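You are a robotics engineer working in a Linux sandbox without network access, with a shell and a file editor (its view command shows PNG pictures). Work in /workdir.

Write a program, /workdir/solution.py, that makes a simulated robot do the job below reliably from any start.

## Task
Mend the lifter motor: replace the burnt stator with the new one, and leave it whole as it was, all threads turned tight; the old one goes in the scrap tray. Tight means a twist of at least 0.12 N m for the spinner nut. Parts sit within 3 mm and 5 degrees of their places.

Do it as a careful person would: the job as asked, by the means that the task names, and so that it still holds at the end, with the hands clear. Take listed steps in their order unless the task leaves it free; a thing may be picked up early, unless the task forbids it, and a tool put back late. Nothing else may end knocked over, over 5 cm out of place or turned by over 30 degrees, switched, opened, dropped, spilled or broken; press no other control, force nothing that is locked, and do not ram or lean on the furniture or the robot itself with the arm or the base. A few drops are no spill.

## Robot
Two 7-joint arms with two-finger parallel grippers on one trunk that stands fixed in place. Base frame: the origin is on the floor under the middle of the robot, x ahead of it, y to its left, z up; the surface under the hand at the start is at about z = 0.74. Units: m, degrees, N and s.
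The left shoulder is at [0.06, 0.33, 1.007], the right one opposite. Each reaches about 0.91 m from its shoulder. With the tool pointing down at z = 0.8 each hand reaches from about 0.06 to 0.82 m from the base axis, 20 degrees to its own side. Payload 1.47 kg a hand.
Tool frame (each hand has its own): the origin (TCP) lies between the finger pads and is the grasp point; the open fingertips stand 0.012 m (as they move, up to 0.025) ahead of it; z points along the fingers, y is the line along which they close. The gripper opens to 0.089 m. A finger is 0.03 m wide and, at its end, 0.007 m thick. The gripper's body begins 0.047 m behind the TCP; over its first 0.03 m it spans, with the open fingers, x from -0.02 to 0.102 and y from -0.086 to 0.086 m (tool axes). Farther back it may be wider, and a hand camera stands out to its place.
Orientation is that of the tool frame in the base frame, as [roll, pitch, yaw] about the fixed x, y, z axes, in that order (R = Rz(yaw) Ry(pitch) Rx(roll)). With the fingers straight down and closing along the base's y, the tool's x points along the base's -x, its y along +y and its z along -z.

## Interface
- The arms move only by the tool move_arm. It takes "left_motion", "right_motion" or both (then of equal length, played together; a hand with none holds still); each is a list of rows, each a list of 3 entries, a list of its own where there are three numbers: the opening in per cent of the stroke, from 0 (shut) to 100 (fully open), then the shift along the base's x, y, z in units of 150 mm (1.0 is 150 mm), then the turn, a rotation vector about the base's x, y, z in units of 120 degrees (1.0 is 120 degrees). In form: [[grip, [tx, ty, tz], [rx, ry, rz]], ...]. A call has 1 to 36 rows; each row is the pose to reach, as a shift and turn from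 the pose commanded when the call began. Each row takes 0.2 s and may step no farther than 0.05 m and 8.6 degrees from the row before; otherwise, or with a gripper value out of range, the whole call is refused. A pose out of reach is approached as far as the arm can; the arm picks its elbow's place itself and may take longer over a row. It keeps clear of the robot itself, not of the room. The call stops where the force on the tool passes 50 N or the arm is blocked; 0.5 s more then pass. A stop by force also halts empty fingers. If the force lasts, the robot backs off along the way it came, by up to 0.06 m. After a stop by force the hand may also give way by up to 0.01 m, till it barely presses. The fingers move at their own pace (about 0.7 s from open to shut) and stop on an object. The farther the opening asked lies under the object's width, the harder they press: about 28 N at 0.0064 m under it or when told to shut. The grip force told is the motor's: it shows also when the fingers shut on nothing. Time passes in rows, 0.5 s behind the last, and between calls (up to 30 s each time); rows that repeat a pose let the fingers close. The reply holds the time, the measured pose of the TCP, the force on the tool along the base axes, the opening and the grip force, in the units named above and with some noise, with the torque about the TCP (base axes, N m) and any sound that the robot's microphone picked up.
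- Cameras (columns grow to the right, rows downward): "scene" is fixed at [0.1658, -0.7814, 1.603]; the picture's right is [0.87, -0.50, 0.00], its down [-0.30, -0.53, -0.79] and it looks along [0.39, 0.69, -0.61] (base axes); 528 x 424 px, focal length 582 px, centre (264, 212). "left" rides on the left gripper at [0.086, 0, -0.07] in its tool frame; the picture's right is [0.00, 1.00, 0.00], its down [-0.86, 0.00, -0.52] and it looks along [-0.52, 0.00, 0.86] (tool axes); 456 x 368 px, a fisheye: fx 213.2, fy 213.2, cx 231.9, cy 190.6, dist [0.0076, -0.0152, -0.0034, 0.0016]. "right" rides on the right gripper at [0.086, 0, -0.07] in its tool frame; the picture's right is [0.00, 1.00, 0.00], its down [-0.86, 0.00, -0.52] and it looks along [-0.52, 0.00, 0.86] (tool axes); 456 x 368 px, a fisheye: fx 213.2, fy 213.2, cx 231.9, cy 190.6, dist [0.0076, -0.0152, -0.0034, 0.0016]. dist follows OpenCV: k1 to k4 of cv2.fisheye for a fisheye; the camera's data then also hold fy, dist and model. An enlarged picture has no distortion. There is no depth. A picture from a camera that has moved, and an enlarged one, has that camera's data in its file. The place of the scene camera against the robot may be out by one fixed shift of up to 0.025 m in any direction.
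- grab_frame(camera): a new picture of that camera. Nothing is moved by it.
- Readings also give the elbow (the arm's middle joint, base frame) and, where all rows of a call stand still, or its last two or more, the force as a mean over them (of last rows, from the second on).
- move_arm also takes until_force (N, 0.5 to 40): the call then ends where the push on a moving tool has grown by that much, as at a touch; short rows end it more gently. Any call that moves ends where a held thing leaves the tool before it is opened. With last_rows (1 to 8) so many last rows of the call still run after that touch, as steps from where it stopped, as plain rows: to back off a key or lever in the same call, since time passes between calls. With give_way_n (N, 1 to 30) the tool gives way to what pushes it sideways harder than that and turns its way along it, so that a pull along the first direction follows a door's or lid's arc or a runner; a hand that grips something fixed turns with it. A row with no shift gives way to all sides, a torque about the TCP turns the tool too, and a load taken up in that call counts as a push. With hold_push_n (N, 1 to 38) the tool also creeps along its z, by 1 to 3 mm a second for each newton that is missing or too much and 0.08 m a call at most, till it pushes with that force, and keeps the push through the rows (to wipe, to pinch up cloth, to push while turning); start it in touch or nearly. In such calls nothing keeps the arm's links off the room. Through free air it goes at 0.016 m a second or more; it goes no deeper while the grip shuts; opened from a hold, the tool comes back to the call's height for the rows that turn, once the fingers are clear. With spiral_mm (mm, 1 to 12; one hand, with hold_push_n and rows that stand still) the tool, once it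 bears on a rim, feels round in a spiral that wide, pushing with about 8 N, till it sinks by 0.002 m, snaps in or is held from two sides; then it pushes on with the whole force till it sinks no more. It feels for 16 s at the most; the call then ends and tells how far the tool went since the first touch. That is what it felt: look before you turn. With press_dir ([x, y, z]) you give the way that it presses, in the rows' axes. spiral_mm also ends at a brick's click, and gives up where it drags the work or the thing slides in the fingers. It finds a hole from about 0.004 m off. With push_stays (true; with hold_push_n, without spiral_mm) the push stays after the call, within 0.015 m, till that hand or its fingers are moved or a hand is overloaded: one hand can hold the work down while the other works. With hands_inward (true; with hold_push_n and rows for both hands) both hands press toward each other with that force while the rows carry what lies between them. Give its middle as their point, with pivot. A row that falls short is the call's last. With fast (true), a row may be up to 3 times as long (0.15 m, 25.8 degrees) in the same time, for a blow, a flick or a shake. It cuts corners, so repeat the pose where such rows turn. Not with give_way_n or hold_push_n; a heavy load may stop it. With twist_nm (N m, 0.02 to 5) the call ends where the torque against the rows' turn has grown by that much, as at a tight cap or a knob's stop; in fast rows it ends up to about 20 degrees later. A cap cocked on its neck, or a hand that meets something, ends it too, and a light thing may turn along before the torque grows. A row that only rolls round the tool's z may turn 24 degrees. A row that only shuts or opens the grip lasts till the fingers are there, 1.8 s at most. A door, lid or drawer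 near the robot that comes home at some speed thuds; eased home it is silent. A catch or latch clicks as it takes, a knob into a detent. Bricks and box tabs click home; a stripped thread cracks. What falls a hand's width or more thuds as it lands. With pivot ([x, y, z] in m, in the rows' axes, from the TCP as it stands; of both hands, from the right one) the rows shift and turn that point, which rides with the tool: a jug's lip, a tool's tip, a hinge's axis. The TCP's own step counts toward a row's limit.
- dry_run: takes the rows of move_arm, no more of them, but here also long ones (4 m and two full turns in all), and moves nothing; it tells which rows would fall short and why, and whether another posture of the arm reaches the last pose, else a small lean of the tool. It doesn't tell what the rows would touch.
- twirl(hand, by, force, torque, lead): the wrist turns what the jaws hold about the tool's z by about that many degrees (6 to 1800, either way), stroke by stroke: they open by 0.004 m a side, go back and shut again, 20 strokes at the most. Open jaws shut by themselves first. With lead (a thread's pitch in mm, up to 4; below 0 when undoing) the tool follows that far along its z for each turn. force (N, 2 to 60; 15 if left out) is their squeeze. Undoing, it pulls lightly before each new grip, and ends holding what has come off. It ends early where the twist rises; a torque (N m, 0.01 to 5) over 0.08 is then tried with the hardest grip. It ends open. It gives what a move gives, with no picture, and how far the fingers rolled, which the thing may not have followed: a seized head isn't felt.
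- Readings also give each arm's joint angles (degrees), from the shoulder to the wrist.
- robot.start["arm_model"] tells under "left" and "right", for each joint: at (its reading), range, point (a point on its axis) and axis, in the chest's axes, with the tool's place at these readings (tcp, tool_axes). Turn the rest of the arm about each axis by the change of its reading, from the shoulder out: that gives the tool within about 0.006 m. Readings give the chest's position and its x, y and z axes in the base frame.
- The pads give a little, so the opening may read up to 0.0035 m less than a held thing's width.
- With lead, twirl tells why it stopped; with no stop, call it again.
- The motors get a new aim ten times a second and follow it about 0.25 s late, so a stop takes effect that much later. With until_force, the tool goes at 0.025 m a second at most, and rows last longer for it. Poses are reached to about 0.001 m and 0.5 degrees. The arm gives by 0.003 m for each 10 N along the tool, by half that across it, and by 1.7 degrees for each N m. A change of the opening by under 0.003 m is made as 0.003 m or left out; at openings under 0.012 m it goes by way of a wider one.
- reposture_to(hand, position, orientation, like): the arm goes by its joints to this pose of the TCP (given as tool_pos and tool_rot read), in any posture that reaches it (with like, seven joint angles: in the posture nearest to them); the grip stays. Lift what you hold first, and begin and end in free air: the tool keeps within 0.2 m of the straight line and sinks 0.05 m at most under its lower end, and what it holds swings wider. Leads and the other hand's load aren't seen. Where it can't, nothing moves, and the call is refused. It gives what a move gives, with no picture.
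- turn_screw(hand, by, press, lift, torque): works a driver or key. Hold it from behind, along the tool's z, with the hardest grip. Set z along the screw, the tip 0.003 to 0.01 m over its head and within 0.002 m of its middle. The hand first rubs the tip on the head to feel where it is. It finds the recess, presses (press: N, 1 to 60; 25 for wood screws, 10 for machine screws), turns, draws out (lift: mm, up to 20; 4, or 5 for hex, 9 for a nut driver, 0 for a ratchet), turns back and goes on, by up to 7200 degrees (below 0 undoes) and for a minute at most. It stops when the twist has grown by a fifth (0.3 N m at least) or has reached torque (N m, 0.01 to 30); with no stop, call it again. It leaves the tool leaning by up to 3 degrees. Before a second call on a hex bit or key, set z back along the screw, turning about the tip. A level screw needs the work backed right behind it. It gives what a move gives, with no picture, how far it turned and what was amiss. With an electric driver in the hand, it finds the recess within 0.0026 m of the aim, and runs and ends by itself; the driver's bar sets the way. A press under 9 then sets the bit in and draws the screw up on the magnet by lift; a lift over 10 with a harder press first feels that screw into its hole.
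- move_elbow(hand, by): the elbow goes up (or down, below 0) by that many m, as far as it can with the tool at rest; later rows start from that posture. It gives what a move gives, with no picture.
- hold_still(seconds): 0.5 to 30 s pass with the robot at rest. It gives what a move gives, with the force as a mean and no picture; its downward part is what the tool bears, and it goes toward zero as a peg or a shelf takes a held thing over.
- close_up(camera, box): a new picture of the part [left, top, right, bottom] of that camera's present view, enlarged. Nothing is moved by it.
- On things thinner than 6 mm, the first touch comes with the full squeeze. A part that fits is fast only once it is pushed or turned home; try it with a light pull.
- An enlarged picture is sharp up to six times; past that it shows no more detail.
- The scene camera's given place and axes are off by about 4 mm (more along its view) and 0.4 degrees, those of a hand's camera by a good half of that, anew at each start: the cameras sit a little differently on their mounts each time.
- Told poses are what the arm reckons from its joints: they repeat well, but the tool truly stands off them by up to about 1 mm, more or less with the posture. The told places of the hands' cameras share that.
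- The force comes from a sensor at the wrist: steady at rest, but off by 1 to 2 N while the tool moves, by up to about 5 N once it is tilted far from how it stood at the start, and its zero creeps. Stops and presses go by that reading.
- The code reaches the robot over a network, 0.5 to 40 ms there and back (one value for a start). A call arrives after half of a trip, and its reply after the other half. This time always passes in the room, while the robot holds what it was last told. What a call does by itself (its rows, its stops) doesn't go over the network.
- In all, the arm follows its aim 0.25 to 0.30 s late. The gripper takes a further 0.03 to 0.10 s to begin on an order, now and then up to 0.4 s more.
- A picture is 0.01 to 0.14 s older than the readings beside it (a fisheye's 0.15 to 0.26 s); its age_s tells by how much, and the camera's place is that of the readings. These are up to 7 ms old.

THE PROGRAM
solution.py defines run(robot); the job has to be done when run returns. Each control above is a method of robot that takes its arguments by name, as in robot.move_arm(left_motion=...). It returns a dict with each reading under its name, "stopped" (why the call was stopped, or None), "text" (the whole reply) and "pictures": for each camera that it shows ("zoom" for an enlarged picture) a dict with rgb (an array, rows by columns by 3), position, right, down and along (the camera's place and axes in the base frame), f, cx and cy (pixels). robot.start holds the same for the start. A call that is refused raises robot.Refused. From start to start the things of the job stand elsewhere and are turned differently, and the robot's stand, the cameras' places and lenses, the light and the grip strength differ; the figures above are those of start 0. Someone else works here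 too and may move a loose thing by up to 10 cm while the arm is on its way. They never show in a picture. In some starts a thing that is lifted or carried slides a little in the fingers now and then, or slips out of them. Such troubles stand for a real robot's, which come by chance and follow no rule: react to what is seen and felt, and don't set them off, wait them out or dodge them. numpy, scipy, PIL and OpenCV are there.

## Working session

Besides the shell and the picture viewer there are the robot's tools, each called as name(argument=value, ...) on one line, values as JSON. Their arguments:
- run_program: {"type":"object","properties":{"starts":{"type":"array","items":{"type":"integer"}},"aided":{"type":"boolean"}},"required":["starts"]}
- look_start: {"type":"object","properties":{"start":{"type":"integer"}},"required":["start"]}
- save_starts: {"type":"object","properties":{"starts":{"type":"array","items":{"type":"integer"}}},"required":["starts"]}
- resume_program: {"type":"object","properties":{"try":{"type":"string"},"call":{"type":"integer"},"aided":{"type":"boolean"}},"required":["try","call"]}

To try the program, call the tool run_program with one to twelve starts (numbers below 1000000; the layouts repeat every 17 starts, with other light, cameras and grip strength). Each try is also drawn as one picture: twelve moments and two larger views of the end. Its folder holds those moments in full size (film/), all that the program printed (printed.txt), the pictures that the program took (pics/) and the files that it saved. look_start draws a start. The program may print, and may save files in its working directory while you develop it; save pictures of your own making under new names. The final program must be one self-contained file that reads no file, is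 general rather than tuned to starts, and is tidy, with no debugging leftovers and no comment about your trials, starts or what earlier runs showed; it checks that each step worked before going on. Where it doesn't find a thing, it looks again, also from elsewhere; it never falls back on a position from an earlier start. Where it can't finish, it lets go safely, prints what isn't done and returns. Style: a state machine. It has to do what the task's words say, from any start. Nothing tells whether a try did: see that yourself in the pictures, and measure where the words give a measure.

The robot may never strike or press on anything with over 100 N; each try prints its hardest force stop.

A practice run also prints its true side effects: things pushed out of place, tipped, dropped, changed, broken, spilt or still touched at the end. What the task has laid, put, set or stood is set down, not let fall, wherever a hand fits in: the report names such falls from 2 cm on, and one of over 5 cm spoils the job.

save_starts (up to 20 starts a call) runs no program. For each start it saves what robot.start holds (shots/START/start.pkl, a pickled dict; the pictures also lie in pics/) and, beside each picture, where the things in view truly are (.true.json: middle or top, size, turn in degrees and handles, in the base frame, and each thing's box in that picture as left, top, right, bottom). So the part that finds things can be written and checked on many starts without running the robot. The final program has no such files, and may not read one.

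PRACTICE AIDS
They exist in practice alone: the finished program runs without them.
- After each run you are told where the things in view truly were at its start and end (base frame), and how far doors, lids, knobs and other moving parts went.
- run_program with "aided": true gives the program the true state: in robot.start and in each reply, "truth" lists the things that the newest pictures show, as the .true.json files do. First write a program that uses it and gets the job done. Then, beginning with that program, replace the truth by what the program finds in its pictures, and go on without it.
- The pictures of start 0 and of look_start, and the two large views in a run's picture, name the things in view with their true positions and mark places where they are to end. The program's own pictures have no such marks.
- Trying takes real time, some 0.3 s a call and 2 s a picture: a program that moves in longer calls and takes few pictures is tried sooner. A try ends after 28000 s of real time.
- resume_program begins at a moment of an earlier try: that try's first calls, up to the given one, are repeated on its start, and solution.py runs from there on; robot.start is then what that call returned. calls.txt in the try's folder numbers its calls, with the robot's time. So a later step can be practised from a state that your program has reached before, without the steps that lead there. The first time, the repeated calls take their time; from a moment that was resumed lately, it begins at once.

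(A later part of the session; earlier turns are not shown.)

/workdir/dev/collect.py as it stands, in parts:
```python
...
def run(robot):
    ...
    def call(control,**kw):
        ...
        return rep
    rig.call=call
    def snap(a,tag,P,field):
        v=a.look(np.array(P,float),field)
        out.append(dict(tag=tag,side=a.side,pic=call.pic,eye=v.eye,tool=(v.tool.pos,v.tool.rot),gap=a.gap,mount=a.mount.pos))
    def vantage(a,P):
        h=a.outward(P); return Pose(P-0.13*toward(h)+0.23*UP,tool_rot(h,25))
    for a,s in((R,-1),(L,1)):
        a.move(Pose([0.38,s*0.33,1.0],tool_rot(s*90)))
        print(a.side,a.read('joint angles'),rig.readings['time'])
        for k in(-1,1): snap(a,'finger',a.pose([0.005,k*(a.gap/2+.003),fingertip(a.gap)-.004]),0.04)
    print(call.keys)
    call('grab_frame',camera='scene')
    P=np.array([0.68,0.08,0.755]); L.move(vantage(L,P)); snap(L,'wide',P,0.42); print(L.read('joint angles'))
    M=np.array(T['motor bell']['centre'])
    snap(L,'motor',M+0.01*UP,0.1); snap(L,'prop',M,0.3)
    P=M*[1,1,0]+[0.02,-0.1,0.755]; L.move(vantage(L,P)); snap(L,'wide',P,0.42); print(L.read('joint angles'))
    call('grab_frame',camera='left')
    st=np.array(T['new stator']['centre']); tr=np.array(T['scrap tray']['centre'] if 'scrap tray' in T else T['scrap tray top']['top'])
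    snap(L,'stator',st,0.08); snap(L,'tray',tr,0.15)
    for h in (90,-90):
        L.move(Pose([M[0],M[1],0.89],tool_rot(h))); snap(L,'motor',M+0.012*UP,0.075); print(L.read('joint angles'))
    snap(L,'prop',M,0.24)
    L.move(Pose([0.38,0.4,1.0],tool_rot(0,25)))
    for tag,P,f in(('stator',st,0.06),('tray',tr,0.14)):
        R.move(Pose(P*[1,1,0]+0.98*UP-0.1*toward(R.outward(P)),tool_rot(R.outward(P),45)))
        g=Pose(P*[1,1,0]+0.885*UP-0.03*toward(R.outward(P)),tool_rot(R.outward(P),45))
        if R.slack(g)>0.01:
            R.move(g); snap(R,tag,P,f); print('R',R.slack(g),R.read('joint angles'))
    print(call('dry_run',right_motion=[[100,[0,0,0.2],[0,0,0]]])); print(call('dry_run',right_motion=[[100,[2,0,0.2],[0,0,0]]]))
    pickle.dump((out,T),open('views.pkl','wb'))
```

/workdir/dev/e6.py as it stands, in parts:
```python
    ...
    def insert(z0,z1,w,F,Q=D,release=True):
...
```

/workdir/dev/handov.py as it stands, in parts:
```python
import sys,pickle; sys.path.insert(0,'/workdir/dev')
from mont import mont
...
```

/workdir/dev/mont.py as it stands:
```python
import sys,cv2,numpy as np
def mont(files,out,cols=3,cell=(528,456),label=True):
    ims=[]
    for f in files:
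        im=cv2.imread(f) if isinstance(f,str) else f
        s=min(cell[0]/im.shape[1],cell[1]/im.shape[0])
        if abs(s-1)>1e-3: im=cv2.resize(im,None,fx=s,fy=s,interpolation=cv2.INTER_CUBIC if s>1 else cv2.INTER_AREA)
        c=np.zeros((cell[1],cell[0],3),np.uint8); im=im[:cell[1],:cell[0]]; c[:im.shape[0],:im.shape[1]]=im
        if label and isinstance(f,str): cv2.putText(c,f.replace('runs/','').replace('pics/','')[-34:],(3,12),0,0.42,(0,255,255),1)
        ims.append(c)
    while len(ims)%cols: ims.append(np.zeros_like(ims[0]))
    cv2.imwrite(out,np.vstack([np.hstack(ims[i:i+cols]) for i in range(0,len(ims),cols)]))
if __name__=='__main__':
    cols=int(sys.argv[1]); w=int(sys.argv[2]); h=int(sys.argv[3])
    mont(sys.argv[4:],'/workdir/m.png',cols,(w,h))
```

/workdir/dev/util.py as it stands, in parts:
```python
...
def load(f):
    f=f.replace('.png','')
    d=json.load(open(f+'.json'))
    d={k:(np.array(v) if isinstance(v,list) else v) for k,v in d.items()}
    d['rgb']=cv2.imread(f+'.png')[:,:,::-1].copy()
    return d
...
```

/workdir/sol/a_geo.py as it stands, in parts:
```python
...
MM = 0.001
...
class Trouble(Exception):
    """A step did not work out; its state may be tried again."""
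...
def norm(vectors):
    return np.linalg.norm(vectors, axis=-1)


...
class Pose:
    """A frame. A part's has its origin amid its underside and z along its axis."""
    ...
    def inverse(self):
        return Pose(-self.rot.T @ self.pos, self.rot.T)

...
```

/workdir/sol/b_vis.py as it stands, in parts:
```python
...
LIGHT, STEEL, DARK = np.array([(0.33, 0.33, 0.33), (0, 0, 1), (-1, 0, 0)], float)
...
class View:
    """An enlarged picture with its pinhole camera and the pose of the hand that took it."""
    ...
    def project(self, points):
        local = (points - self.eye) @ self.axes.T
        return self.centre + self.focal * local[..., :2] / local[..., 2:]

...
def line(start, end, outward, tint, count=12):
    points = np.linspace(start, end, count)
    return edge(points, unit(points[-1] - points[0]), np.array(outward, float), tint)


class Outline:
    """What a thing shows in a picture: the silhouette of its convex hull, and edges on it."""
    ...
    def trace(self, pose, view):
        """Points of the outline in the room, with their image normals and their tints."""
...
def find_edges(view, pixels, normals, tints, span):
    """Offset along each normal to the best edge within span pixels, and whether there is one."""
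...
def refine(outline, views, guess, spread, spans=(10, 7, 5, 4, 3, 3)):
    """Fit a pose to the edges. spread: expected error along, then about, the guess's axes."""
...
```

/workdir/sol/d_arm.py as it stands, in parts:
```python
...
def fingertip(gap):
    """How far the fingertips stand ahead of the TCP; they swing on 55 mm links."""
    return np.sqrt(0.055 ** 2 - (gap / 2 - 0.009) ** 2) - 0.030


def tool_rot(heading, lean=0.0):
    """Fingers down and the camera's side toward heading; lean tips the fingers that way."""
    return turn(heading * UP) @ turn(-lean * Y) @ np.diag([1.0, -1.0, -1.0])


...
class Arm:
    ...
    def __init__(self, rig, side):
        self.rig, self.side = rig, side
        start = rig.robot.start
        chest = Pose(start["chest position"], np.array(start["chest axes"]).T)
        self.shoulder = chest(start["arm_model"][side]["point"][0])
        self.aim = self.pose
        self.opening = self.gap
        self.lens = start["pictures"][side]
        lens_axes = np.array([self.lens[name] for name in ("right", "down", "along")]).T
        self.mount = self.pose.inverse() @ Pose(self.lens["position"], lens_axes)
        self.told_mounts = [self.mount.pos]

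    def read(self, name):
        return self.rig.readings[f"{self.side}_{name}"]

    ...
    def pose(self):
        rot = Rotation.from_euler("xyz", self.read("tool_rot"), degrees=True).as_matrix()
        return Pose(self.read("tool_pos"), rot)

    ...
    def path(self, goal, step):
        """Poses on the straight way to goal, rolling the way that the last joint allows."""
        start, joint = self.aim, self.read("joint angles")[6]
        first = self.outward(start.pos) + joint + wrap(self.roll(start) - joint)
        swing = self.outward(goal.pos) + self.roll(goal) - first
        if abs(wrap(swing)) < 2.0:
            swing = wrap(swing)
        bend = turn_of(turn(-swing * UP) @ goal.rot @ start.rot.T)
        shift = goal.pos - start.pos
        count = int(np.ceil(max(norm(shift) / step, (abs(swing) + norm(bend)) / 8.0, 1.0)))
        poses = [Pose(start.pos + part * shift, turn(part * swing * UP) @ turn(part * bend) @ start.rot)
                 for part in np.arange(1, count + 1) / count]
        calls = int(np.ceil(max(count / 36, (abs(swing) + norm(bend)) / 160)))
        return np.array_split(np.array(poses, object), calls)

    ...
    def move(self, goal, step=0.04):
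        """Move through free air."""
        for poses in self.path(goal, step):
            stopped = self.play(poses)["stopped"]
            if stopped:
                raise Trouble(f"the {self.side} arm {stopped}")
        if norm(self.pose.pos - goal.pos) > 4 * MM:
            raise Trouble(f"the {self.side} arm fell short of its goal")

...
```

```bash
cd /workdir; head -24 runs/012_start0/printed.txt | cut -c1-420; python3 - <<'E'
import pickle,numpy as np
np.set_printoptions(precision=3,suppress=True,linewidth=200)
d=pickle.load(open('shots/0/start.pkl','rb'))
for h in('left','right'):
    m=d['arm_model'][h]; print(h,m['at'],m['range']); print(np.c_[m['point'],m['axis']])
for s in range(17):
    d=pickle.load(open(f'shots/{s}/start.pkl','rb')); print(s,d['left_joint angles'],d['right_joint angles'])
E
```

```text
right 12 [0.3839, -0.316, 1.0098] [179.9, 0.2, -99.7] [140.6, -114.1, -24.0, 125.4, -67.9, 156.2, -175.6] None ['time: 2.9', "right hand out of reach, approached as far as the arm can: row 11 (row 11: the arm would meet the robot's body; short by 0.004 m and 2.0 degrees)", "right joints allow a turn about the tool's z of: [360.0, 0.0]"]
SHORT [0.0039 0.014  0.0098]
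right 2 [0.3838, -0.3164, 1.0102] [179.9, 0.1, -99.8] [140.5, -114.0, -24.1, 125.3, -67.8, 156.3, -175.5] None ['time: 3.9', "right joints allow a turn about the tool's z of: [360.0, 0.0]"]
right [140.5, -114.0, -24.1, 125.3, -67.8, 156.3, -175.5] 3.9
left 17 [0.432, 0.2767, 1.0022] [-179.9, 0.3, -44.8] [53.0, -25.2, -38.4, 129.9, -16.5, 71.4, -22.0] None ['time: 8.0', "left joints allow a turn about the tool's z of: [200.0, -210.0]"]
left 17 [0.3803, 0.3301, 1.0001] [-180.0, 0.0, 90.0] [20.2, -32.4, -16.7, 139.8, -9.3, 71.7, 98.9] None ['time: 11.9', "left joints allow a turn about the tool's z of: [340.0, -160.0]"]
left [20.2, -32.4, -16.7, 139.8, -9.3, 71.7, 98.9] 11.9
['stopped', 'text', '4.73 times; it has an f, cx and cy of its own', 'truth', 'pictures']
left 18 [0.5599, 0.129, 0.9855] [-179.6, -25.1, -21.9] [40.2, -3.1, -18.1, 126.6, -2.7, 31.3, 2.1] None ['time: 16.2', "left joints allow a turn about the tool's z of: [180.0, -170.0]"]
[40.2, -3.1, -18.1, 126.6, -2.7, 31.3, 2.1]
left 4 [0.5519, 0.0017, 0.9842] [-179.8, -24.8, -33.7] [44.8, 6.9, -11.3, 115.1, 2.0, 33.3, -1.2] None ['time: 17.8', "left joints allow a turn about the tool's z of: [170.0, -180.0]"]
[44.8, 6.9, -11.3, 115.1, 2.0, 33.3, -1.2]
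left 19 [0.64, 0.0297, 0.8909] [-179.9, -0.3, 90.1] [45.3, 44.1, -28.1, 70.5, 20.1, 70.4, 107.4] None ['time: 22.3', "left joints allow a turn about the tool's z of: [300.0, -80.0]"]
[45.3, 44.1, -28.1, 70.5, 20.1, 70.4, 107.4]
left 12 [0.6397, 0.0297, 0.8905] [-179.8, -0.2, -4.0] [35.4, 41.1, -12.0, 71.8, 8.3, 67.9, 19.2] None ['time: 25.4', "left joints allow a turn about the tool's z of: [210.0, -170.0]"]
left 11 [0.6399, 0.03, 0.89] [-179.9, 0.1, -90.0] [25.9, 40.6, 2.2, 71.8, -1.7, 67.6, -61.8] None ['time: 28.2', "left joints allow a turn about the tool's z of: [120.0, -260.0]"]
[25.9, 40.6, 2.2, 71.8, -1.7, 67.6, -61.8]
left 15 [0.3792, 0.4001, 0.9998] [179.8, -25.3, 0.0] [-7.8, -51.0, -7.6, 160.1, 0.2, 46.0, -14.1] None ['time: 31.9', "left joints allow a turn about the tool's z of: [210.0, -240.0]"]
right 11 [0.3841, -0.3164, 1.0104] [179.9, 0.1, -99.8] [140.4, -114.0, -24.1, 125.3, -67.8, 156.2, -175.5] None ['time: 32.6', "right hand out of reach, approached as far as the arm can: row 1 (row 1: the arm would meet the robot's body; short by 0.008 m and 6.0 degrees)", "right joints allow a turn about the tool's z of: [360.0, 0.0]"]
Traceback (most recent call last):
  File "solution.py", line 312, in call
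    reply = getattr(self.robot, control)(**arguments)
left [93.58, -26.33, -68.58, 117.76, -25.46, 73.98, -145.29] [[-175.0, 175.0], [-116.0, 118.0], [-175.0, 175.0], [-3.0, 181.0], [-175.0, 175.0], [-95.0, 178.0], [-175.0, 175.0]]
[[ 0.06   0.33   0.     0.     0.    -1.   ]
 [ 0.06   0.33   0.     0.998 -0.062  0.   ]
 [ 0.068  0.46   0.263 -0.028 -0.443 -0.896]
 [ 0.116  0.44   0.271  0.417  0.81  -0.413]
 [ 0.421  0.269  0.244 -0.791  0.547  0.274]
 [ 0.421  0.269  0.244  0.569  0.823  0.001]
 [ 0.484  0.225  0.148 -0.002  0.001  1.   ]]
right [80.22, -31.24, -44.95, 114.86, -21.54, 88.43, -139.7] [[-175.0, 175.0], [-116.0, 118.0], [-175.0, 175.0], [-3.0, 181.0], [-175.0, 175.0], [-95.0, 178.0], [-175.0, 175.0]]
[[ 0.06  -0.33   0.     0.     0.     1.   ]
 [ 0.06  -0.33   0.    -0.986  0.17   0.   ]
 [ 0.034 -0.48   0.251 -0.088 -0.511  0.855]
 [ 0.076 -0.455  0.27  -0.595  0.716  0.366]
 [ 0.357 -0.254  0.333  0.762  0.647 -0.026]
 [ 0.357 -0.254  0.333 -0.647  0.762 -0.001]
 [ 0.415 -0.204  0.236  0.001  0.    -1.   ]]
0 [93.6, -26.3, -68.6, 117.8, -25.5, 74.0, -145.3] [80.2, -31.2, -44.9, 114.9, -21.5, 88.4, -139.7]
1 [-68.7, -39.0, 55.3, 120.1, 31.4, 85.4, 156.9] [43.3, -13.4, -5.0, 108.4, -1.2, 85.0, -141.4]
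2 [69.7, -31.4, -50.6, 120.6, -24.1, 81.3, -152.5] [46.7, -9.1, -17.4, 111.3, -2.8, 77.4, -149.9]
3 [53.4, -31.5, -18.3, 121.2, -9.5, 89.0, -142.2] [83.4, -16.9, -49.7, 113.9, -13.1, 77.6, -142.2]
4 [33.9, -7.9, -17.8, 119.2, -2.6, 68.2, -162.7] [59.3, -21.7, -20.4, 115.2, -7.5, 85.3, -139.3]
5 [36.8, -24.3, -16.0, 124.7, -6.6, 78.8, -156.6] [82.3, -28.8, -47.7, 117.3, -21.0, 83.4, -139.2]
6 [86.6, 26.4, -99.4, 111.5, 27.0, 74.9, 158.5] [36.0, -10.2, 3.3, 107.5, 0.6, 82.7, -140.9]
7 [84.0, -36.0, -48.9, 122.1, -26.7, 84.0, -136.0] [45.1, -15.4, -7.2, 117.7, -2.0, 77.5, -141.5]
8 [82.5, -46.0, -44.6, 121.8, -30.6, 93.9, -134.2] [48.0, -16.7, -10.2, 118.3, -3.0, 78.1, -141.2]
9 [37.5, -22.5, -15.8, 124.0, -6.2, 77.7, -156.0] [83.7, -25.7, -48.5, 114.1, -19.1, 83.9, -139.7]
10 [83.0, -38.9, -48.1, 123.3, -28.0, 85.5, -135.5] [36.0, -6.4, -6.6, 116.5, -0.8, 69.8, -150.4]
11 [67.2, -26.7, -50.4, 123.2, -21.0, 75.6, -154.5] [25.5, 4.4, 11.6, 102.1, -1.0, 73.6, -142.6]
12 [62.3, -35.0, -24.4, 121.8, -13.6, 90.6, -138.2] [30.2, -5.3, 0.0, 108.9, 0.0, 76.3, -149.8]
13 [38.2, -20.6, -15.7, 123.7, -5.6, 76.3, -155.2] [50.9, -19.4, -13.7, 119.8, -4.5, 79.1, -141.2]
14 [78.6, -47.0, -56.1, 126.5, -37.5, 85.6, -143.4] [36.6, -6.7, 5.1, 108.4, 0.6, 78.2, -138.4]
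15 [35.0, -27.5, -15.8, 122.2, -7.3, 84.5, -158.4] [59.6, -25.4, -21.8, 120.5, -9.2, 83.6, -139.3]
16 [58.2, -37.6, -31.6, 120.9, -18.7, 92.2, -148.6] [26.2, -4.6, 4.2, 110.1, 0.3, 74.5, -149.7]
```

```bash
cd /workdir; python3 - <<'E'
s=open('sol/d_arm.py').read()
s=s.replace('''        self.shoulder = chest(start["arm_model"][side]["point"][0])
''','''        model = start["arm_model"][side]
        self.shoulder = chest(model["point"][0])
        self.roll_sense = -np.sign(np.dot(model["axis"][6], model["tool_axes"][2]))
''')
s=s.replace('start, joint = self.aim, self.read("joint angles")[6]','start, joint = self.aim, self.roll_sense * self.read("joint angles")[6]')
s=s.replace('''        if norm(self.pose.pos - goal.pos) > 4 * MM:
            raise Trouble(f"the {self.side} arm fell short of its goal")''','''            if norm(self.pose.pos - poses[-1].pos) > 4 * MM:
                raise Trouble(f"the {self.side} arm fell short of its goal")''')
open('sol/d_arm.py','w').write(s)
s=open('dev/collect.py').read()
s=s.replace("""        a.move(Pose([0.38,s*0.33,1.0],tool_rot(s*90)))
""","""        for k in(-1,1): snap(a,'finger',a.pose([0.005,k*(a.gap/2+.003),fingertip(a.gap)-.004]),0.04)
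        a.move(Pose([0.48,s*0.36,1.0],tool_rot(0,15)))
""")
s=s.replace("L.move(Pose([0.38,0.4,1.0],tool_rot(0,25)))","L.move(Pose([0.48,0.36,1.0],tool_rot(0,15)))")
s=s.replace("    print(call('dry_run',right_motion=[[100,[0,0,0.2],[0,0,0]]])); print(call('dry_run',right_motion=[[100,[2,0,0.2],[0,0,0]]]))\n","    print(call('dry_run',right_motion=[[100,[0,0,0.2],[0,0,0]]])); print(call('dry_run',right_motion=[[100,[2,0,0.2],[0,0,0]]]))\n    print('x'*10)\n")
s=s.replace("import pickle\n","import pickle\n_log=open('log.txt','w')\ndef print(*a): _log.write(' '.join(map(str,a))+'\\n'); _log.flush()\n")
open('dev/collect.py','w').write(s)
E
cat sol/a_geo.py sol/b_vis.py sol/d_arm.py dev/collect.py > solution.py
```

```text
(no output)
```

run_program(starts=[4], aided=true)

```text
start 4: the program ran to its end; ended at 35 s after 37 calls; force stops 0; side effects: none; picture: runs/013_start4/film.png
truly, at the start (base frame, m): new stator middle [0.72, -0.189, 0.756], turned 40.0 degrees; lifter propeller middle [0.64, 0.03, 0.808], turned -90.0 degrees; propeller washer middle [0.64, 0.03, 0.816], turned -90.0 degrees; motor bell middle [0.64, 0.03, 0.804], turned -90.0 degrees; spinner nut middle [0.64, 0.03, 0.832], turned -90.0 degrees; scrap tray top [0.735, -0.081, 0.758], turned -5.0 degrees; motor boom middle [0.64, 0.096, 0.774], turned -90.0 degrees; motor repair board middle [0.64, 0.03, 0.755], turned -90.0 degrees
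truly, at the end (base frame, m): new stator middle [0.72, -0.189, 0.756], turned 40.0 degrees; lifter propeller middle [0.64, 0.03, 0.808], turned -90.0 degrees; propeller washer middle [0.64, 0.03, 0.816], turned -90.0 degrees; motor bell middle [0.64, 0.03, 0.804], turned -90.0 degrees; spinner nut middle [0.64, 0.03, 0.832], turned -90.0 degrees; burnt stator middle [0.64, 0.03, 0.785], turned -90.0 degrees; scrap tray top [0.735, -0.081, 0.758], turned -5.0 degrees; scrap tray middle [0.735, -0.081, 0.766], turned -5.0 degrees; motor repair board middle [0.64, 0.03, 0.755], turned -90.0 degrees; motor boom middle [0.64, 0.096, 0.774], turned -90.0 degrees; motor repair leaflet middle [0.906, 0.028, 0.873], turned -87.0 degrees; video plug middle [0.453, 0.658, 0.746], turned 90.0 degrees
```

run_program(starts=[0,1,3,9,11,13], aided=true)

```text
start 0: the program ran to its end; ended at 36 s after 37 calls; force stops 0; side effects: none; picture: runs/014_start0/film.png
truly, at the start (base frame, m): new stator middle [0.596, -0.175, 0.761], turned 148.0 degrees; lifter propeller middle [0.64, 0.03, 0.808], turned -90.0 degrees; propeller washer middle [0.64, 0.03, 0.816], turned -90.0 degrees; motor bell middle [0.64, 0.03, 0.804], turned -90.0 degrees; spinner nut middle [0.64, 0.03, 0.832], turned -90.0 degrees; scrap tray top [0.704, -0.086, 0.758], turned 122.0 degrees; motor boom middle [0.64, 0.096, 0.774], turned -90.0 degrees; motor repair board middle [0.64, 0.03, 0.755], turned -90.0 degrees
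truly, at the end (base frame, m): new stator middle [0.596, -0.175, 0.761], turned 148.0 degrees; lifter propeller middle [0.64, 0.03, 0.808], turned -90.0 degrees; propeller washer middle [0.64, 0.03, 0.816], turned -90.0 degrees; motor bell middle [0.64, 0.03, 0.804], turned -90.0 degrees; spinner nut middle [0.64, 0.03, 0.832], turned -90.0 degrees; burnt stator middle [0.64, 0.03, 0.785], turned -90.0 degrees; scrap tray top [0.704, -0.086, 0.758], turned 122.0 degrees; scrap tray middle [0.704, -0.086, 0.766], turned 122.0 degrees; motor repair board middle [0.64, 0.03, 0.755], turned -90.0 degrees; motor boom middle [0.64, 0.096, 0.774], turned -90.0 degrees; motor repair leaflet middle [0.884, 0.064, 0.873], turned -90.0 degrees; video plug middle [0.453, 0.658, 0.746], turned 90.0 degrees

start 1: the program ran to its end; ended at 39 s after 37 calls; force stops 0; side effects: none; picture: runs/014_start1/film.png
truly, at the start (base frame, m): new stator middle [0.708, 0.103, 0.761], turned 44.0 degrees; lifter propeller middle [0.74, 0.18, 0.808], turned -90.0 degrees; propeller washer middle [0.74, 0.18, 0.816], turned -90.0 degrees; motor bell middle [0.74, 0.18, 0.804], turned -90.0 degrees; spinner nut middle [0.74, 0.18, 0.832], turned -90.0 degrees; scrap tray top [0.751, -0.054, 0.754], turned -57.0 degrees; motor boom middle [0.74, 0.245, 0.774], turned -90.0 degrees; motor repair board middle [0.74, 0.18, 0.755], turned -90.0 degrees
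truly, at the end (base frame, m): new stator middle [0.708, 0.103, 0.761], turned 44.0 degrees; lifter propeller middle [0.74, 0.18, 0.808], turned -90.0 degrees; propeller washer middle [0.74, 0.18, 0.816], turned -90.0 degrees; motor bell middle [0.74, 0.18, 0.804], turned -90.0 degrees; spinner nut middle [0.74, 0.18, 0.832], turned -90.0 degrees; burnt stator middle [0.74, 0.18, 0.785], turned -90.0 degrees; scrap tray top [0.751, -0.054, 0.754], turned -57.0 degrees; scrap tray middle [0.751, -0.056, 0.762], turned -57.0 degrees; motor repair board middle [0.74, 0.18, 0.755], turned -90.0 degrees; motor boom middle [0.74, 0.245, 0.774], turned -90.0 degrees; motor repair leaflet middle [1.014, 0.129, 0.873], turned -90.0 degrees; orange crew t-shirt middle [0.498, -0.4, 0.77], its own corners (two of the hem, then the upper outer ends) [[0.421, -0.379, 0.742], [0.487, -0.429, 0.745], [0.486, -0.486, 0.741], [0.443, -0.311, 0.741]], the middle of its top edge [0.597, -0.425, 0.749], 18% lying open

start 3: the program ran to its end; ended at 38 s after 37 calls; force stops 0; side effects: none; picture: runs/014_start3/film.png
truly, at the start (base frame, m): new stator middle [0.682, -0.035, 0.761], turned -144.0 degrees; lifter propeller middle [0.69, 0.08, 0.808], turned -90.0 degrees; propeller washer middle [0.69, 0.08, 0.816], turned -90.0 degrees; motor bell middle [0.69, 0.08, 0.804], turned -90.0 degrees; spinner nut middle [0.69, 0.08, 0.832], turned -90.0 degrees; scrap tray top [0.773, -0.114, 0.758], turned 12.0 degrees; scrap tray middle [0.773, -0.114, 0.766], turned 12.0 degrees; motor repair board middle [0.69, 0.08, 0.755], turned -90.0 degrees
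truly, at the end (base frame, m): new stator middle [0.682, -0.035, 0.761], turned -144.0 degrees; lifter propeller middle [0.69, 0.08, 0.808], turned -90.0 degrees; propeller washer middle [0.69, 0.08, 0.816], turned -90.0 degrees; motor bell middle [0.69, 0.08, 0.804], turned -90.0 degrees; spinner nut middle [0.69, 0.08, 0.832], turned -90.0 degrees; burnt stator middle [0.69, 0.08, 0.785], turned -90.0 degrees; scrap tray top [0.773, -0.114, 0.758], turned 12.0 degrees; scrap tray middle [0.773, -0.114, 0.766], turned 12.0 degrees; motor repair board middle [0.69, 0.08, 0.755], turned -90.0 degrees; motor repair leaflet middle [0.957, 0.056, 0.873], turned -89.0 degrees; motor boom middle [0.69, 0.146, 0.774], turned -90.0 degrees; video plug middle [0.503, 0.708, 0.746], turned 90.0 degrees

start 9: the program ran to its end; ended at 38 s after 37 calls; force stops 0; side effects: none; picture: runs/014_start9/film.png
truly, at the start (base frame, m): new stator middle [0.689, -0.152, 0.747], turned 95.0 degrees; lifter propeller middle [0.64, 0.08, 0.808], turned -90.0 degrees; propeller washer middle [0.64, 0.08, 0.816], turned -90.0 degrees; motor bell middle [0.64, 0.08, 0.804], turned -90.0 degrees; spinner nut middle [0.64, 0.08, 0.832], turned -90.0 degrees; scrap tray top [0.728, 0.124, 0.758], turned 179.0 degrees; motor boom middle [0.64, 0.146, 0.774], turned -90.0 degrees; motor repair board middle [0.64, 0.08, 0.755], turned -90.0 degrees; scrap tray middle [0.728, 0.124, 0.766], turned 179.0 degrees; orange crew t-shirt middle [0.399, -0.5, 0.77], its own corners (two of the hem, then the upper outer ends) [[0.321, -0.479, 0.742], [0.387, -0.529, 0.745], [0.386, -0.586, 0.741], [0.343, -0.411, 0.741]], the middle of its top edge [0.497, -0.525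, 0.749], 18% lying open
truly, at the end (base frame, m): new stator middle [0.689, -0.152, 0.747], turned 95.0 degrees; lifter propeller middle [0.64, 0.08, 0.808], turned -90.0 degrees; propeller washer middle [0.64, 0.08, 0.816], turned -90.0 degrees; motor bell middle [0.64, 0.08, 0.804], turned -90.0 degrees; spinner nut middle [0.64, 0.08, 0.832], turned -90.0 degrees; burnt stator middle [0.64, 0.08, 0.785], turned -90.0 degrees; scrap tray top [0.728, 0.124, 0.758], turned 179.0 degrees; scrap tray middle [0.728, 0.124, 0.766], turned 179.0 degrees; motor boom middle [0.64, 0.146, 0.774], turned -90.0 degrees; motor repair board middle [0.64, 0.08, 0.755], turned -90.0 degrees; motor repair leaflet middle [0.909, 0.136, 0.873], turned -92.0 degrees; wire reel middle [0.965, 0.43, 0.761], turned -171.0 degrees

start 11: the program ran to its end; ended at 38 s after 37 calls; force stops 0; side effects: none; picture: runs/014_start11/film.png
truly, at the start (base frame, m): new stator middle [0.715, 0.163, 0.761], turned -23.0 degrees; lifter propeller middle [0.64, 0.18, 0.808], turned -90.0 degrees; propeller washer middle [0.64, 0.18, 0.816], turned -90.0 degrees; motor bell middle [0.64, 0.18, 0.804], turned -90.0 degrees; spinner nut middle [0.64, 0.18, 0.832], turned -90.0 degrees; scrap tray top [0.677, -0.037, 0.756], turned 179.0 degrees; motor boom middle [0.64, 0.245, 0.774], turned -90.0 degrees; scrap tray middle [0.677, -0.04, 0.763], turned 179.0 degrees; motor repair board middle [0.64, 0.18, 0.755], turned -90.0 degrees
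truly, at the end (base frame, m): new stator middle [0.715, 0.163, 0.761], turned -23.0 degrees; lifter propeller middle [0.64, 0.18, 0.808], turned -90.0 degrees; propeller washer middle [0.64, 0.18, 0.816], turned -90.0 degrees; motor bell middle [0.64, 0.18, 0.804], turned -90.0 degrees; spinner nut middle [0.64, 0.18, 0.832], turned -90.0 degrees; burnt stator middle [0.64, 0.18, 0.785], turned -90.0 degrees; scrap tray top [0.677, -0.037, 0.756], turned 179.0 degrees; scrap tray middle [0.677, -0.04, 0.763], turned 179.0 degrees; motor repair board middle [0.64, 0.18, 0.755], turned -90.0 degrees; motor boom middle [0.64, 0.245, 0.774], turned -90.0 degrees; motor repair leaflet middle [0.896, 0.202, 0.873], turned -93.0 degrees; orange crew t-shirt middle [0.398, -0.4, 0.77], its own corners (two of the hem, then the upper outer ends) [[0.321, -0.379, 0.742], [0.387, -0.429, 0.745], [0.386, -0.486, 0.741], [0.343, -0.311, 0.741]], the middle of its top edge [0.497, -0.425, 0.749], 18% lying open

start 13: the program ran to its end; ended at 37 s after 37 calls; force stops 0; side effects: none; picture: runs/014_start13/film.png
truly, at the start (base frame, m): new stator middle [0.682, -0.141, 0.755], turned 50.0 degrees; lifter propeller middle [0.69, 0.08, 0.808], turned -90.0 degrees; propeller washer middle [0.69, 0.08, 0.816], turned -90.0 degrees; motor bell middle [0.69, 0.08, 0.804], turned -90.0 degrees; spinner nut middle [0.69, 0.08, 0.832], turned -90.0 degrees; scrap tray top [0.769, -0.013, 0.758], turned 41.0 degrees; motor boom middle [0.69, 0.146, 0.774], turned -90.0 degrees; motor repair board middle [0.69, 0.08, 0.755], turned -90.0 degrees
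truly, at the end (base frame, m): new stator middle [0.682, -0.141, 0.755], turned 50.0 degrees; lifter propeller middle [0.69, 0.08, 0.808], turned -90.0 degrees; propeller washer middle [0.69, 0.08, 0.816], turned -90.0 degrees; motor bell middle [0.69, 0.08, 0.804], turned -90.0 degrees; spinner nut middle [0.69, 0.08, 0.832], turned -90.0 degrees; burnt stator middle [0.69, 0.08, 0.785], turned -90.0 degrees; scrap tray top [0.769, -0.013, 0.758], turned 41.0 degrees; scrap tray middle [0.769, -0.013, 0.766], turned 41.0 degrees; motor repair board middle [0.69, 0.08, 0.755], turned -90.0 degrees; motor boom middle [0.69, 0.146, 0.774], turned -90.0 degrees; motor repair leaflet middle [0.964, 0.029, 0.873], turned -88.0 degrees; video plug middle [0.503, 0.708, 0.746], turned 90.0 degrees
```

```bash
cd /workdir; tail -9 runs/013_start4/log.txt | cut -c1-700; cat > dev/vw.py <<'E'
import sys,pickle,glob; sys.path.insert(0,'/workdir/dev'); sys.path.insert(0,'/workdir')
import numpy as np,cv2
from mont import mont
np.set_printoptions(precision=2,suppress=True,linewidth=200)
def loadsol(*files):
    g={}
    for f in files: exec(compile(open('/workdir/sol/'+f+'.py').read(),f,'exec'),g)
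    return g
def bgr(v): return np.clip(v.rgb[:,:,::-1],0,255).astype(np.uint8).copy()
def draw(v,outline,pose,txt='',im=None,col=(0,255,0)):
    im=bgr(v) if im is None else im
    for u,w in v.project(outline.trace(pose,v)[0]): cv2.circle(im,(int(round(u)),int(round(w))),1,col,-1)
    cv2.putText(im,txt,(3,14),0,0.5,(0,255,255),1); return im
E
python3 - <<'E'
import sys; sys.path.insert(0,'/workdir/dev')
from vw import *
out,T=pickle.load(open('runs/013_start4/views.pkl','rb'))
mont([np.array(o['pic']['rgb'])[:,:,::-1].copy() for o in out if o['tag']!='finger']+[np.array(o['pic']['rgb'])[:,:,::-1].copy() for o in out if o['tag']=='finger'][:1],'m.png',4,(400,400))
print(T.get('motor repair leaflet'))
E
```

```text
right 6 [0.6221, -0.2101, 0.9803] [179.8, -45.1, 12.2] [21.3, 0.8, -9.2, 136.3, 0.2, -2.2, -0.2] None ['time: 31.4', "right joints allow a turn about the tool's z of: [180.0, -180.0]"]
right 3 [0.6905, -0.1953, 0.8846] [179.9, -45.0, 12.1] [11.7, 24.1, 1.3, 123.5, 4.8, -12.6, -4.5] None ['time: 32.8', "right joints allow a turn about the tool's z of: [320.0, -320.0]"]
R 0.23255794308509897 [11.7, 24.1, 1.3, 123.5, 4.8, -12.6, -4.5]
right 4 [0.6412, -0.1179, 0.9794] [-179.9, -44.9, 20.0] [28.2, 8.5, -7.1, 126.7, 8.8, 0.0, -7.2] None ['time: 34.1', "right joints allow a turn about the tool's z of: [230.0, -230.0]"]
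right 3 [0.7067, -0.0908, 0.8851] [-179.9, -44.9, 20.2] [21.0, 30.4, 1.2, 112.3, 11.8, -7.7, -10.9] None ['time: 35.4', "right joints allow a turn about the tool's z of: [240.0, -240.0]"]
R 0.1880048449842444 [21.0, 30.4, 1.2, 112.3, 11.8, -7.7, -10.9]
{'stopped': None, 'text': 'every row is in reach', 'every row is in reach': '', 'truth': [{'name': 'new stator', 'centre': [0.72, -0.189, 0.756], 'size': [0.035, 0.035, 0.014], 'yaw': 40.0, 'tilt': 36, 'foot_top_z': [0.735, 0.776]}, {'name': 'lifter propeller', 'centre': [0.64, 0.03, 0.808], 'size': [0.2, 0.021, 0.01], 'yaw': -90.0, 'tilt': 0, 'foot_top_z': [0.803, 0.813]}, {'name': 'propeller washer', 'centre': [0.64, 0.03, 0.816], 'size': [0.022, 0.022, 0.006], 'yaw': -90.0, 'tilt': 0, 'foot_top_z': [0.813, 0.819]}, {'name': 'motor bell', 'centre': [0.64, 0.03, 0.804], 'size': [0.042, 0.042, 0.046], 'yaw': -90.0, 'tilt': 0, 'foot_top_z': [0.781, 0.827]}, {'name': 'spinner nut', 'centre': [
{'stopped': None, 'text': 'right hand would fall short: row 1 (row 1: the arm is stretched; short by 0.104 m and 0.0 degrees; no clear posture reaches the last pose from here)', 'right hand would fall short': 'row 1 (row 1: the arm is stretched; short by 0.104 m and 0.0 degrees; no clear posture reaches the last pose from here)', 'truth': [{'name': 'new stator', 'centre': [0.72, -0.189, 0.756], 'size': [0.035, 0.035, 0.014], 'yaw': 40.0, 'tilt': 36, 'foot_top_z': [0.735, 0.776]}, {'name': 'lifter propeller', 'centre': [0.64, 0.03, 0.808], 'size': [0.2, 0.021, 0.01], 'yaw': -90.0, 'tilt': 0, 'foot_top_z': [0.803, 0.813]}, {'name': 'propeller washer', 'centre': [0.64, 0.03, 0.816], 'size': [0.
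xxxxxxxxxx
{'name': 'motor repair leaflet', 'centre': [0.906, 0.028, 0.873], 'size': [0.42, 0.193, 0.265], 'yaw': -87.0, 'tilt': 0, 'foot_top_z': [0.74, 1.005]}
```

View /workdir/m.png

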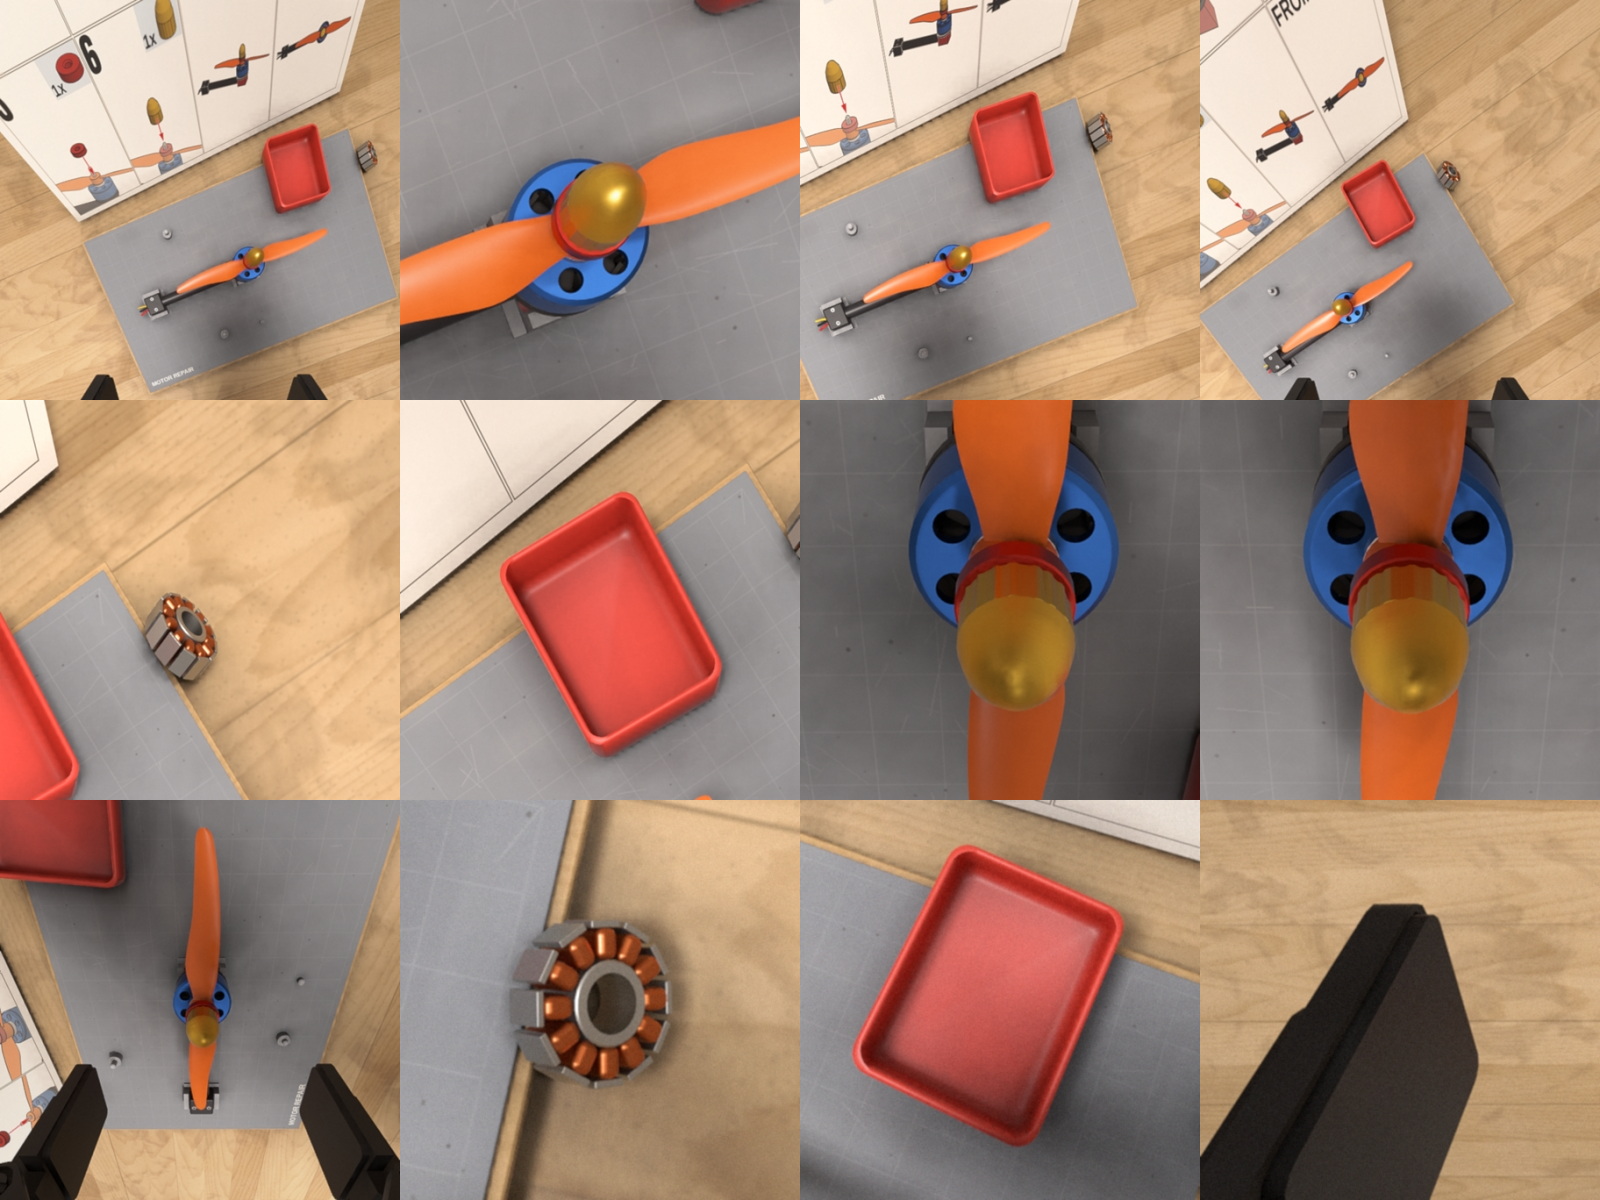

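```bash
cd /workdir; cat > dev/fing.py <<'E'
import sys; sys.path.insert(0,'/workdir/dev')
from vw import *
from scipy.optimize import least_squares
g=loadsol('a_geo','b_vis','d_arm'); globals().update(g)
D=pickle.load(open('/workdir/runs/009_start6/cal.pkl','rb'))
V=[]
for z in D['finger']:
    p,Rm=z['tool']; A=np.array([z['right'],z['down'],z['along']])
    tool=Pose(z['position']-Rm@np.array([85.61,0.11,-70.84])*MM,Rm)
    v=View(z,z['position']+A.T@np.array([0.05,-2.09,0.35])*MM*0,tool)
    # camera offset is given in the axes of the (nearly unturned) camera
    cam=np.array([[0,1,0],[-.856,0,-.517],[-.517,0,.856]]); v.eye=z['position']+Rm@(cam.T@np.array([0.05,-2.09,0.35]))*MM
    v.gap=z['gap']; V.append(v)
def fingers(gap,s,q):
    o=np.array([0,s*gap/2,fingertip(gap)])/MM; m=np.array([1,s,1])
    L=[((q[0],q[1],-5),(q[0],q[1],-17),(0,1,0)),((q[2],3,q[3]),(q[2],6,q[3]),(1,0,1)),((9,q[4],q[5]),(-9,q[4],q[5]),(0,-1,0)),((q[6],q[4],-6),(q[6],q[4],-14),(0,-1,0))]
    return Outline([line(o+m*a,o+m*b,m*n,-LIGHT) for a,b,n in L])
q=np.array([15,7.3,14,-1,0,-1,-14.]); q0=q.copy()
for span in(10,5,4):
    obs=[]
    for i,v in enumerate(V):
        s=(-1,1)[i%2]; P,n,t=fingers(v.gap,s,q).trace(v.tool,v); d,ok=find_edges(v,v.project(P),n,t,span); obs.append((v,s,v.project(P)+d[:,None]*n,n,ok))
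    def res(q): return np.concatenate([((v.project(fingers(v.gap,s,q).trace(v.tool,v)[0])-e)*n).sum(1)*ok for v,s,e,n,ok in obs]+[(q-q0)*2])
    sol=least_squares(res,q,loss='soft_l1'); q=sol.x; print(q,np.sqrt(np.mean(sol.fun**2)))
print(np.median(sol.fun[:-7].reshape(6,4,12),axis=2))
mont([draw(v,fingers(v.gap,(-1,1)[i%2],q),v.tool) for i,v in enumerate(V)],'/workdir/m.png',3,(456,456))
def both(gap): 
    a,b=fingers(gap,1,q),fingers(gap,-1,q); return Outline([a.edges,b.edges])
for f in sorted(glob.glob('/workdir/runs/01[34]*/views.pkl')):
    out,T=pickle.load(open(f,'rb')); F=[o for o in out if o['tag']=='finger']; r=[]
    for i in range(0,8,2):
        vs=[View(o['pic'],o['eye'],Pose(*o['tool'])) for o in F[i:i+2]]
        O=both(F[i]['gap']); fit=refine(O,vs,vs[0].tool,np.array([.003,.003,.003,0,0,0]),spans=(40,25,12,6,4,3))
        r.append((str(F[i]['mount']/MM-(vs[0].tool.inverse()(fit.pose.pos))/MM),round(fit.support,2)))
    print(f[-22:-10],r)
E
python3 dev/fing.py
```

```text
[ 16.     7.16  15.22  -1.16  -0.01  -1.29 -14.22] 1.3095588291366733
[ 15.99   7.16  15.36  -1.3   -0.02  -1.36 -14.2 ] 1.3183605995778052
[ 15.98   7.17  15.5   -1.47  -0.04  -1.46 -14.16] 1.3081571842123398
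[[-0.99  1.22  1.2   1.02]
 [ 0.71 -0.57 -2.82 -1.31]
 [-0.57  0.51  1.31  0.  ]
 [ 1.88 -0.66 -2.44  0.  ]
 [-0.77  0.09  2.45  0.  ]
 [ 2.05 -0.44 -1.48  0.  ]]
s/013_start4 [('[ 87.73   1.51 -71.57]', 0.5), ('[ 87.55   1.75 -71.44]', 0.44), ('[ 83.96  -1.88 -66.99]', 0.47), ('[ 83.89  -1.71 -66.97]', 0.45)]
s/014_start0 [('[ 84.76   0.49 -68.97]', 0.41), ('[ 84.57   0.4  -69.06]', 0.42), ('[ 87.39  -0.33 -69.98]', 0.5), ('[ 87.36  -0.39 -70.42]', 0.48)]
s/014_start1 [('[ 84.82  -0.56 -64.7 ]', 0.45), ('[ 84.78  -0.53 -64.98]', 0.41), ('[ 88.08  -2.63 -71.2 ]', 0.43), ('[ 88.15  -2.5  -71.43]', 0.36)]
/014_start11 [('[ 84.38  -1.35 -69.01]', 0.36), ('[ 84.46  -1.51 -69.2 ]', 0.44), ('[ 88.01  -1.04 -69.79]', 0.44), ('[ 88.19  -1.2  -69.74]', 0.44)]
/014_start13 [('[ 86.39  -0.03 -70.96]', 0.48), ('[ 86.61   0.14 -70.64]', 0.45), ('[ 84.96  -0.79 -70.32]', 0.44), ('[ 85.27  -0.79 -70.16]', 0.39)]
s/014_start3 [('[ 84.59  -1.1  -70.97]', 0.42), ('[ 84.54  -1.32 -70.56]', 0.4), ('[ 85.79   0.32 -70.25]', 0.44), ('[ 86.06   0.39 -70.08]', 0.46)]
s/014_start9 [('[ 84.68   1.1  -65.67]', 0.44), ('[ 84.64   0.99 -65.62]', 0.44), ('[ 87.47   0.38 -70.84]', 0.44), ('[ 87.55   0.43 -71.14]', 0.44)]
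```

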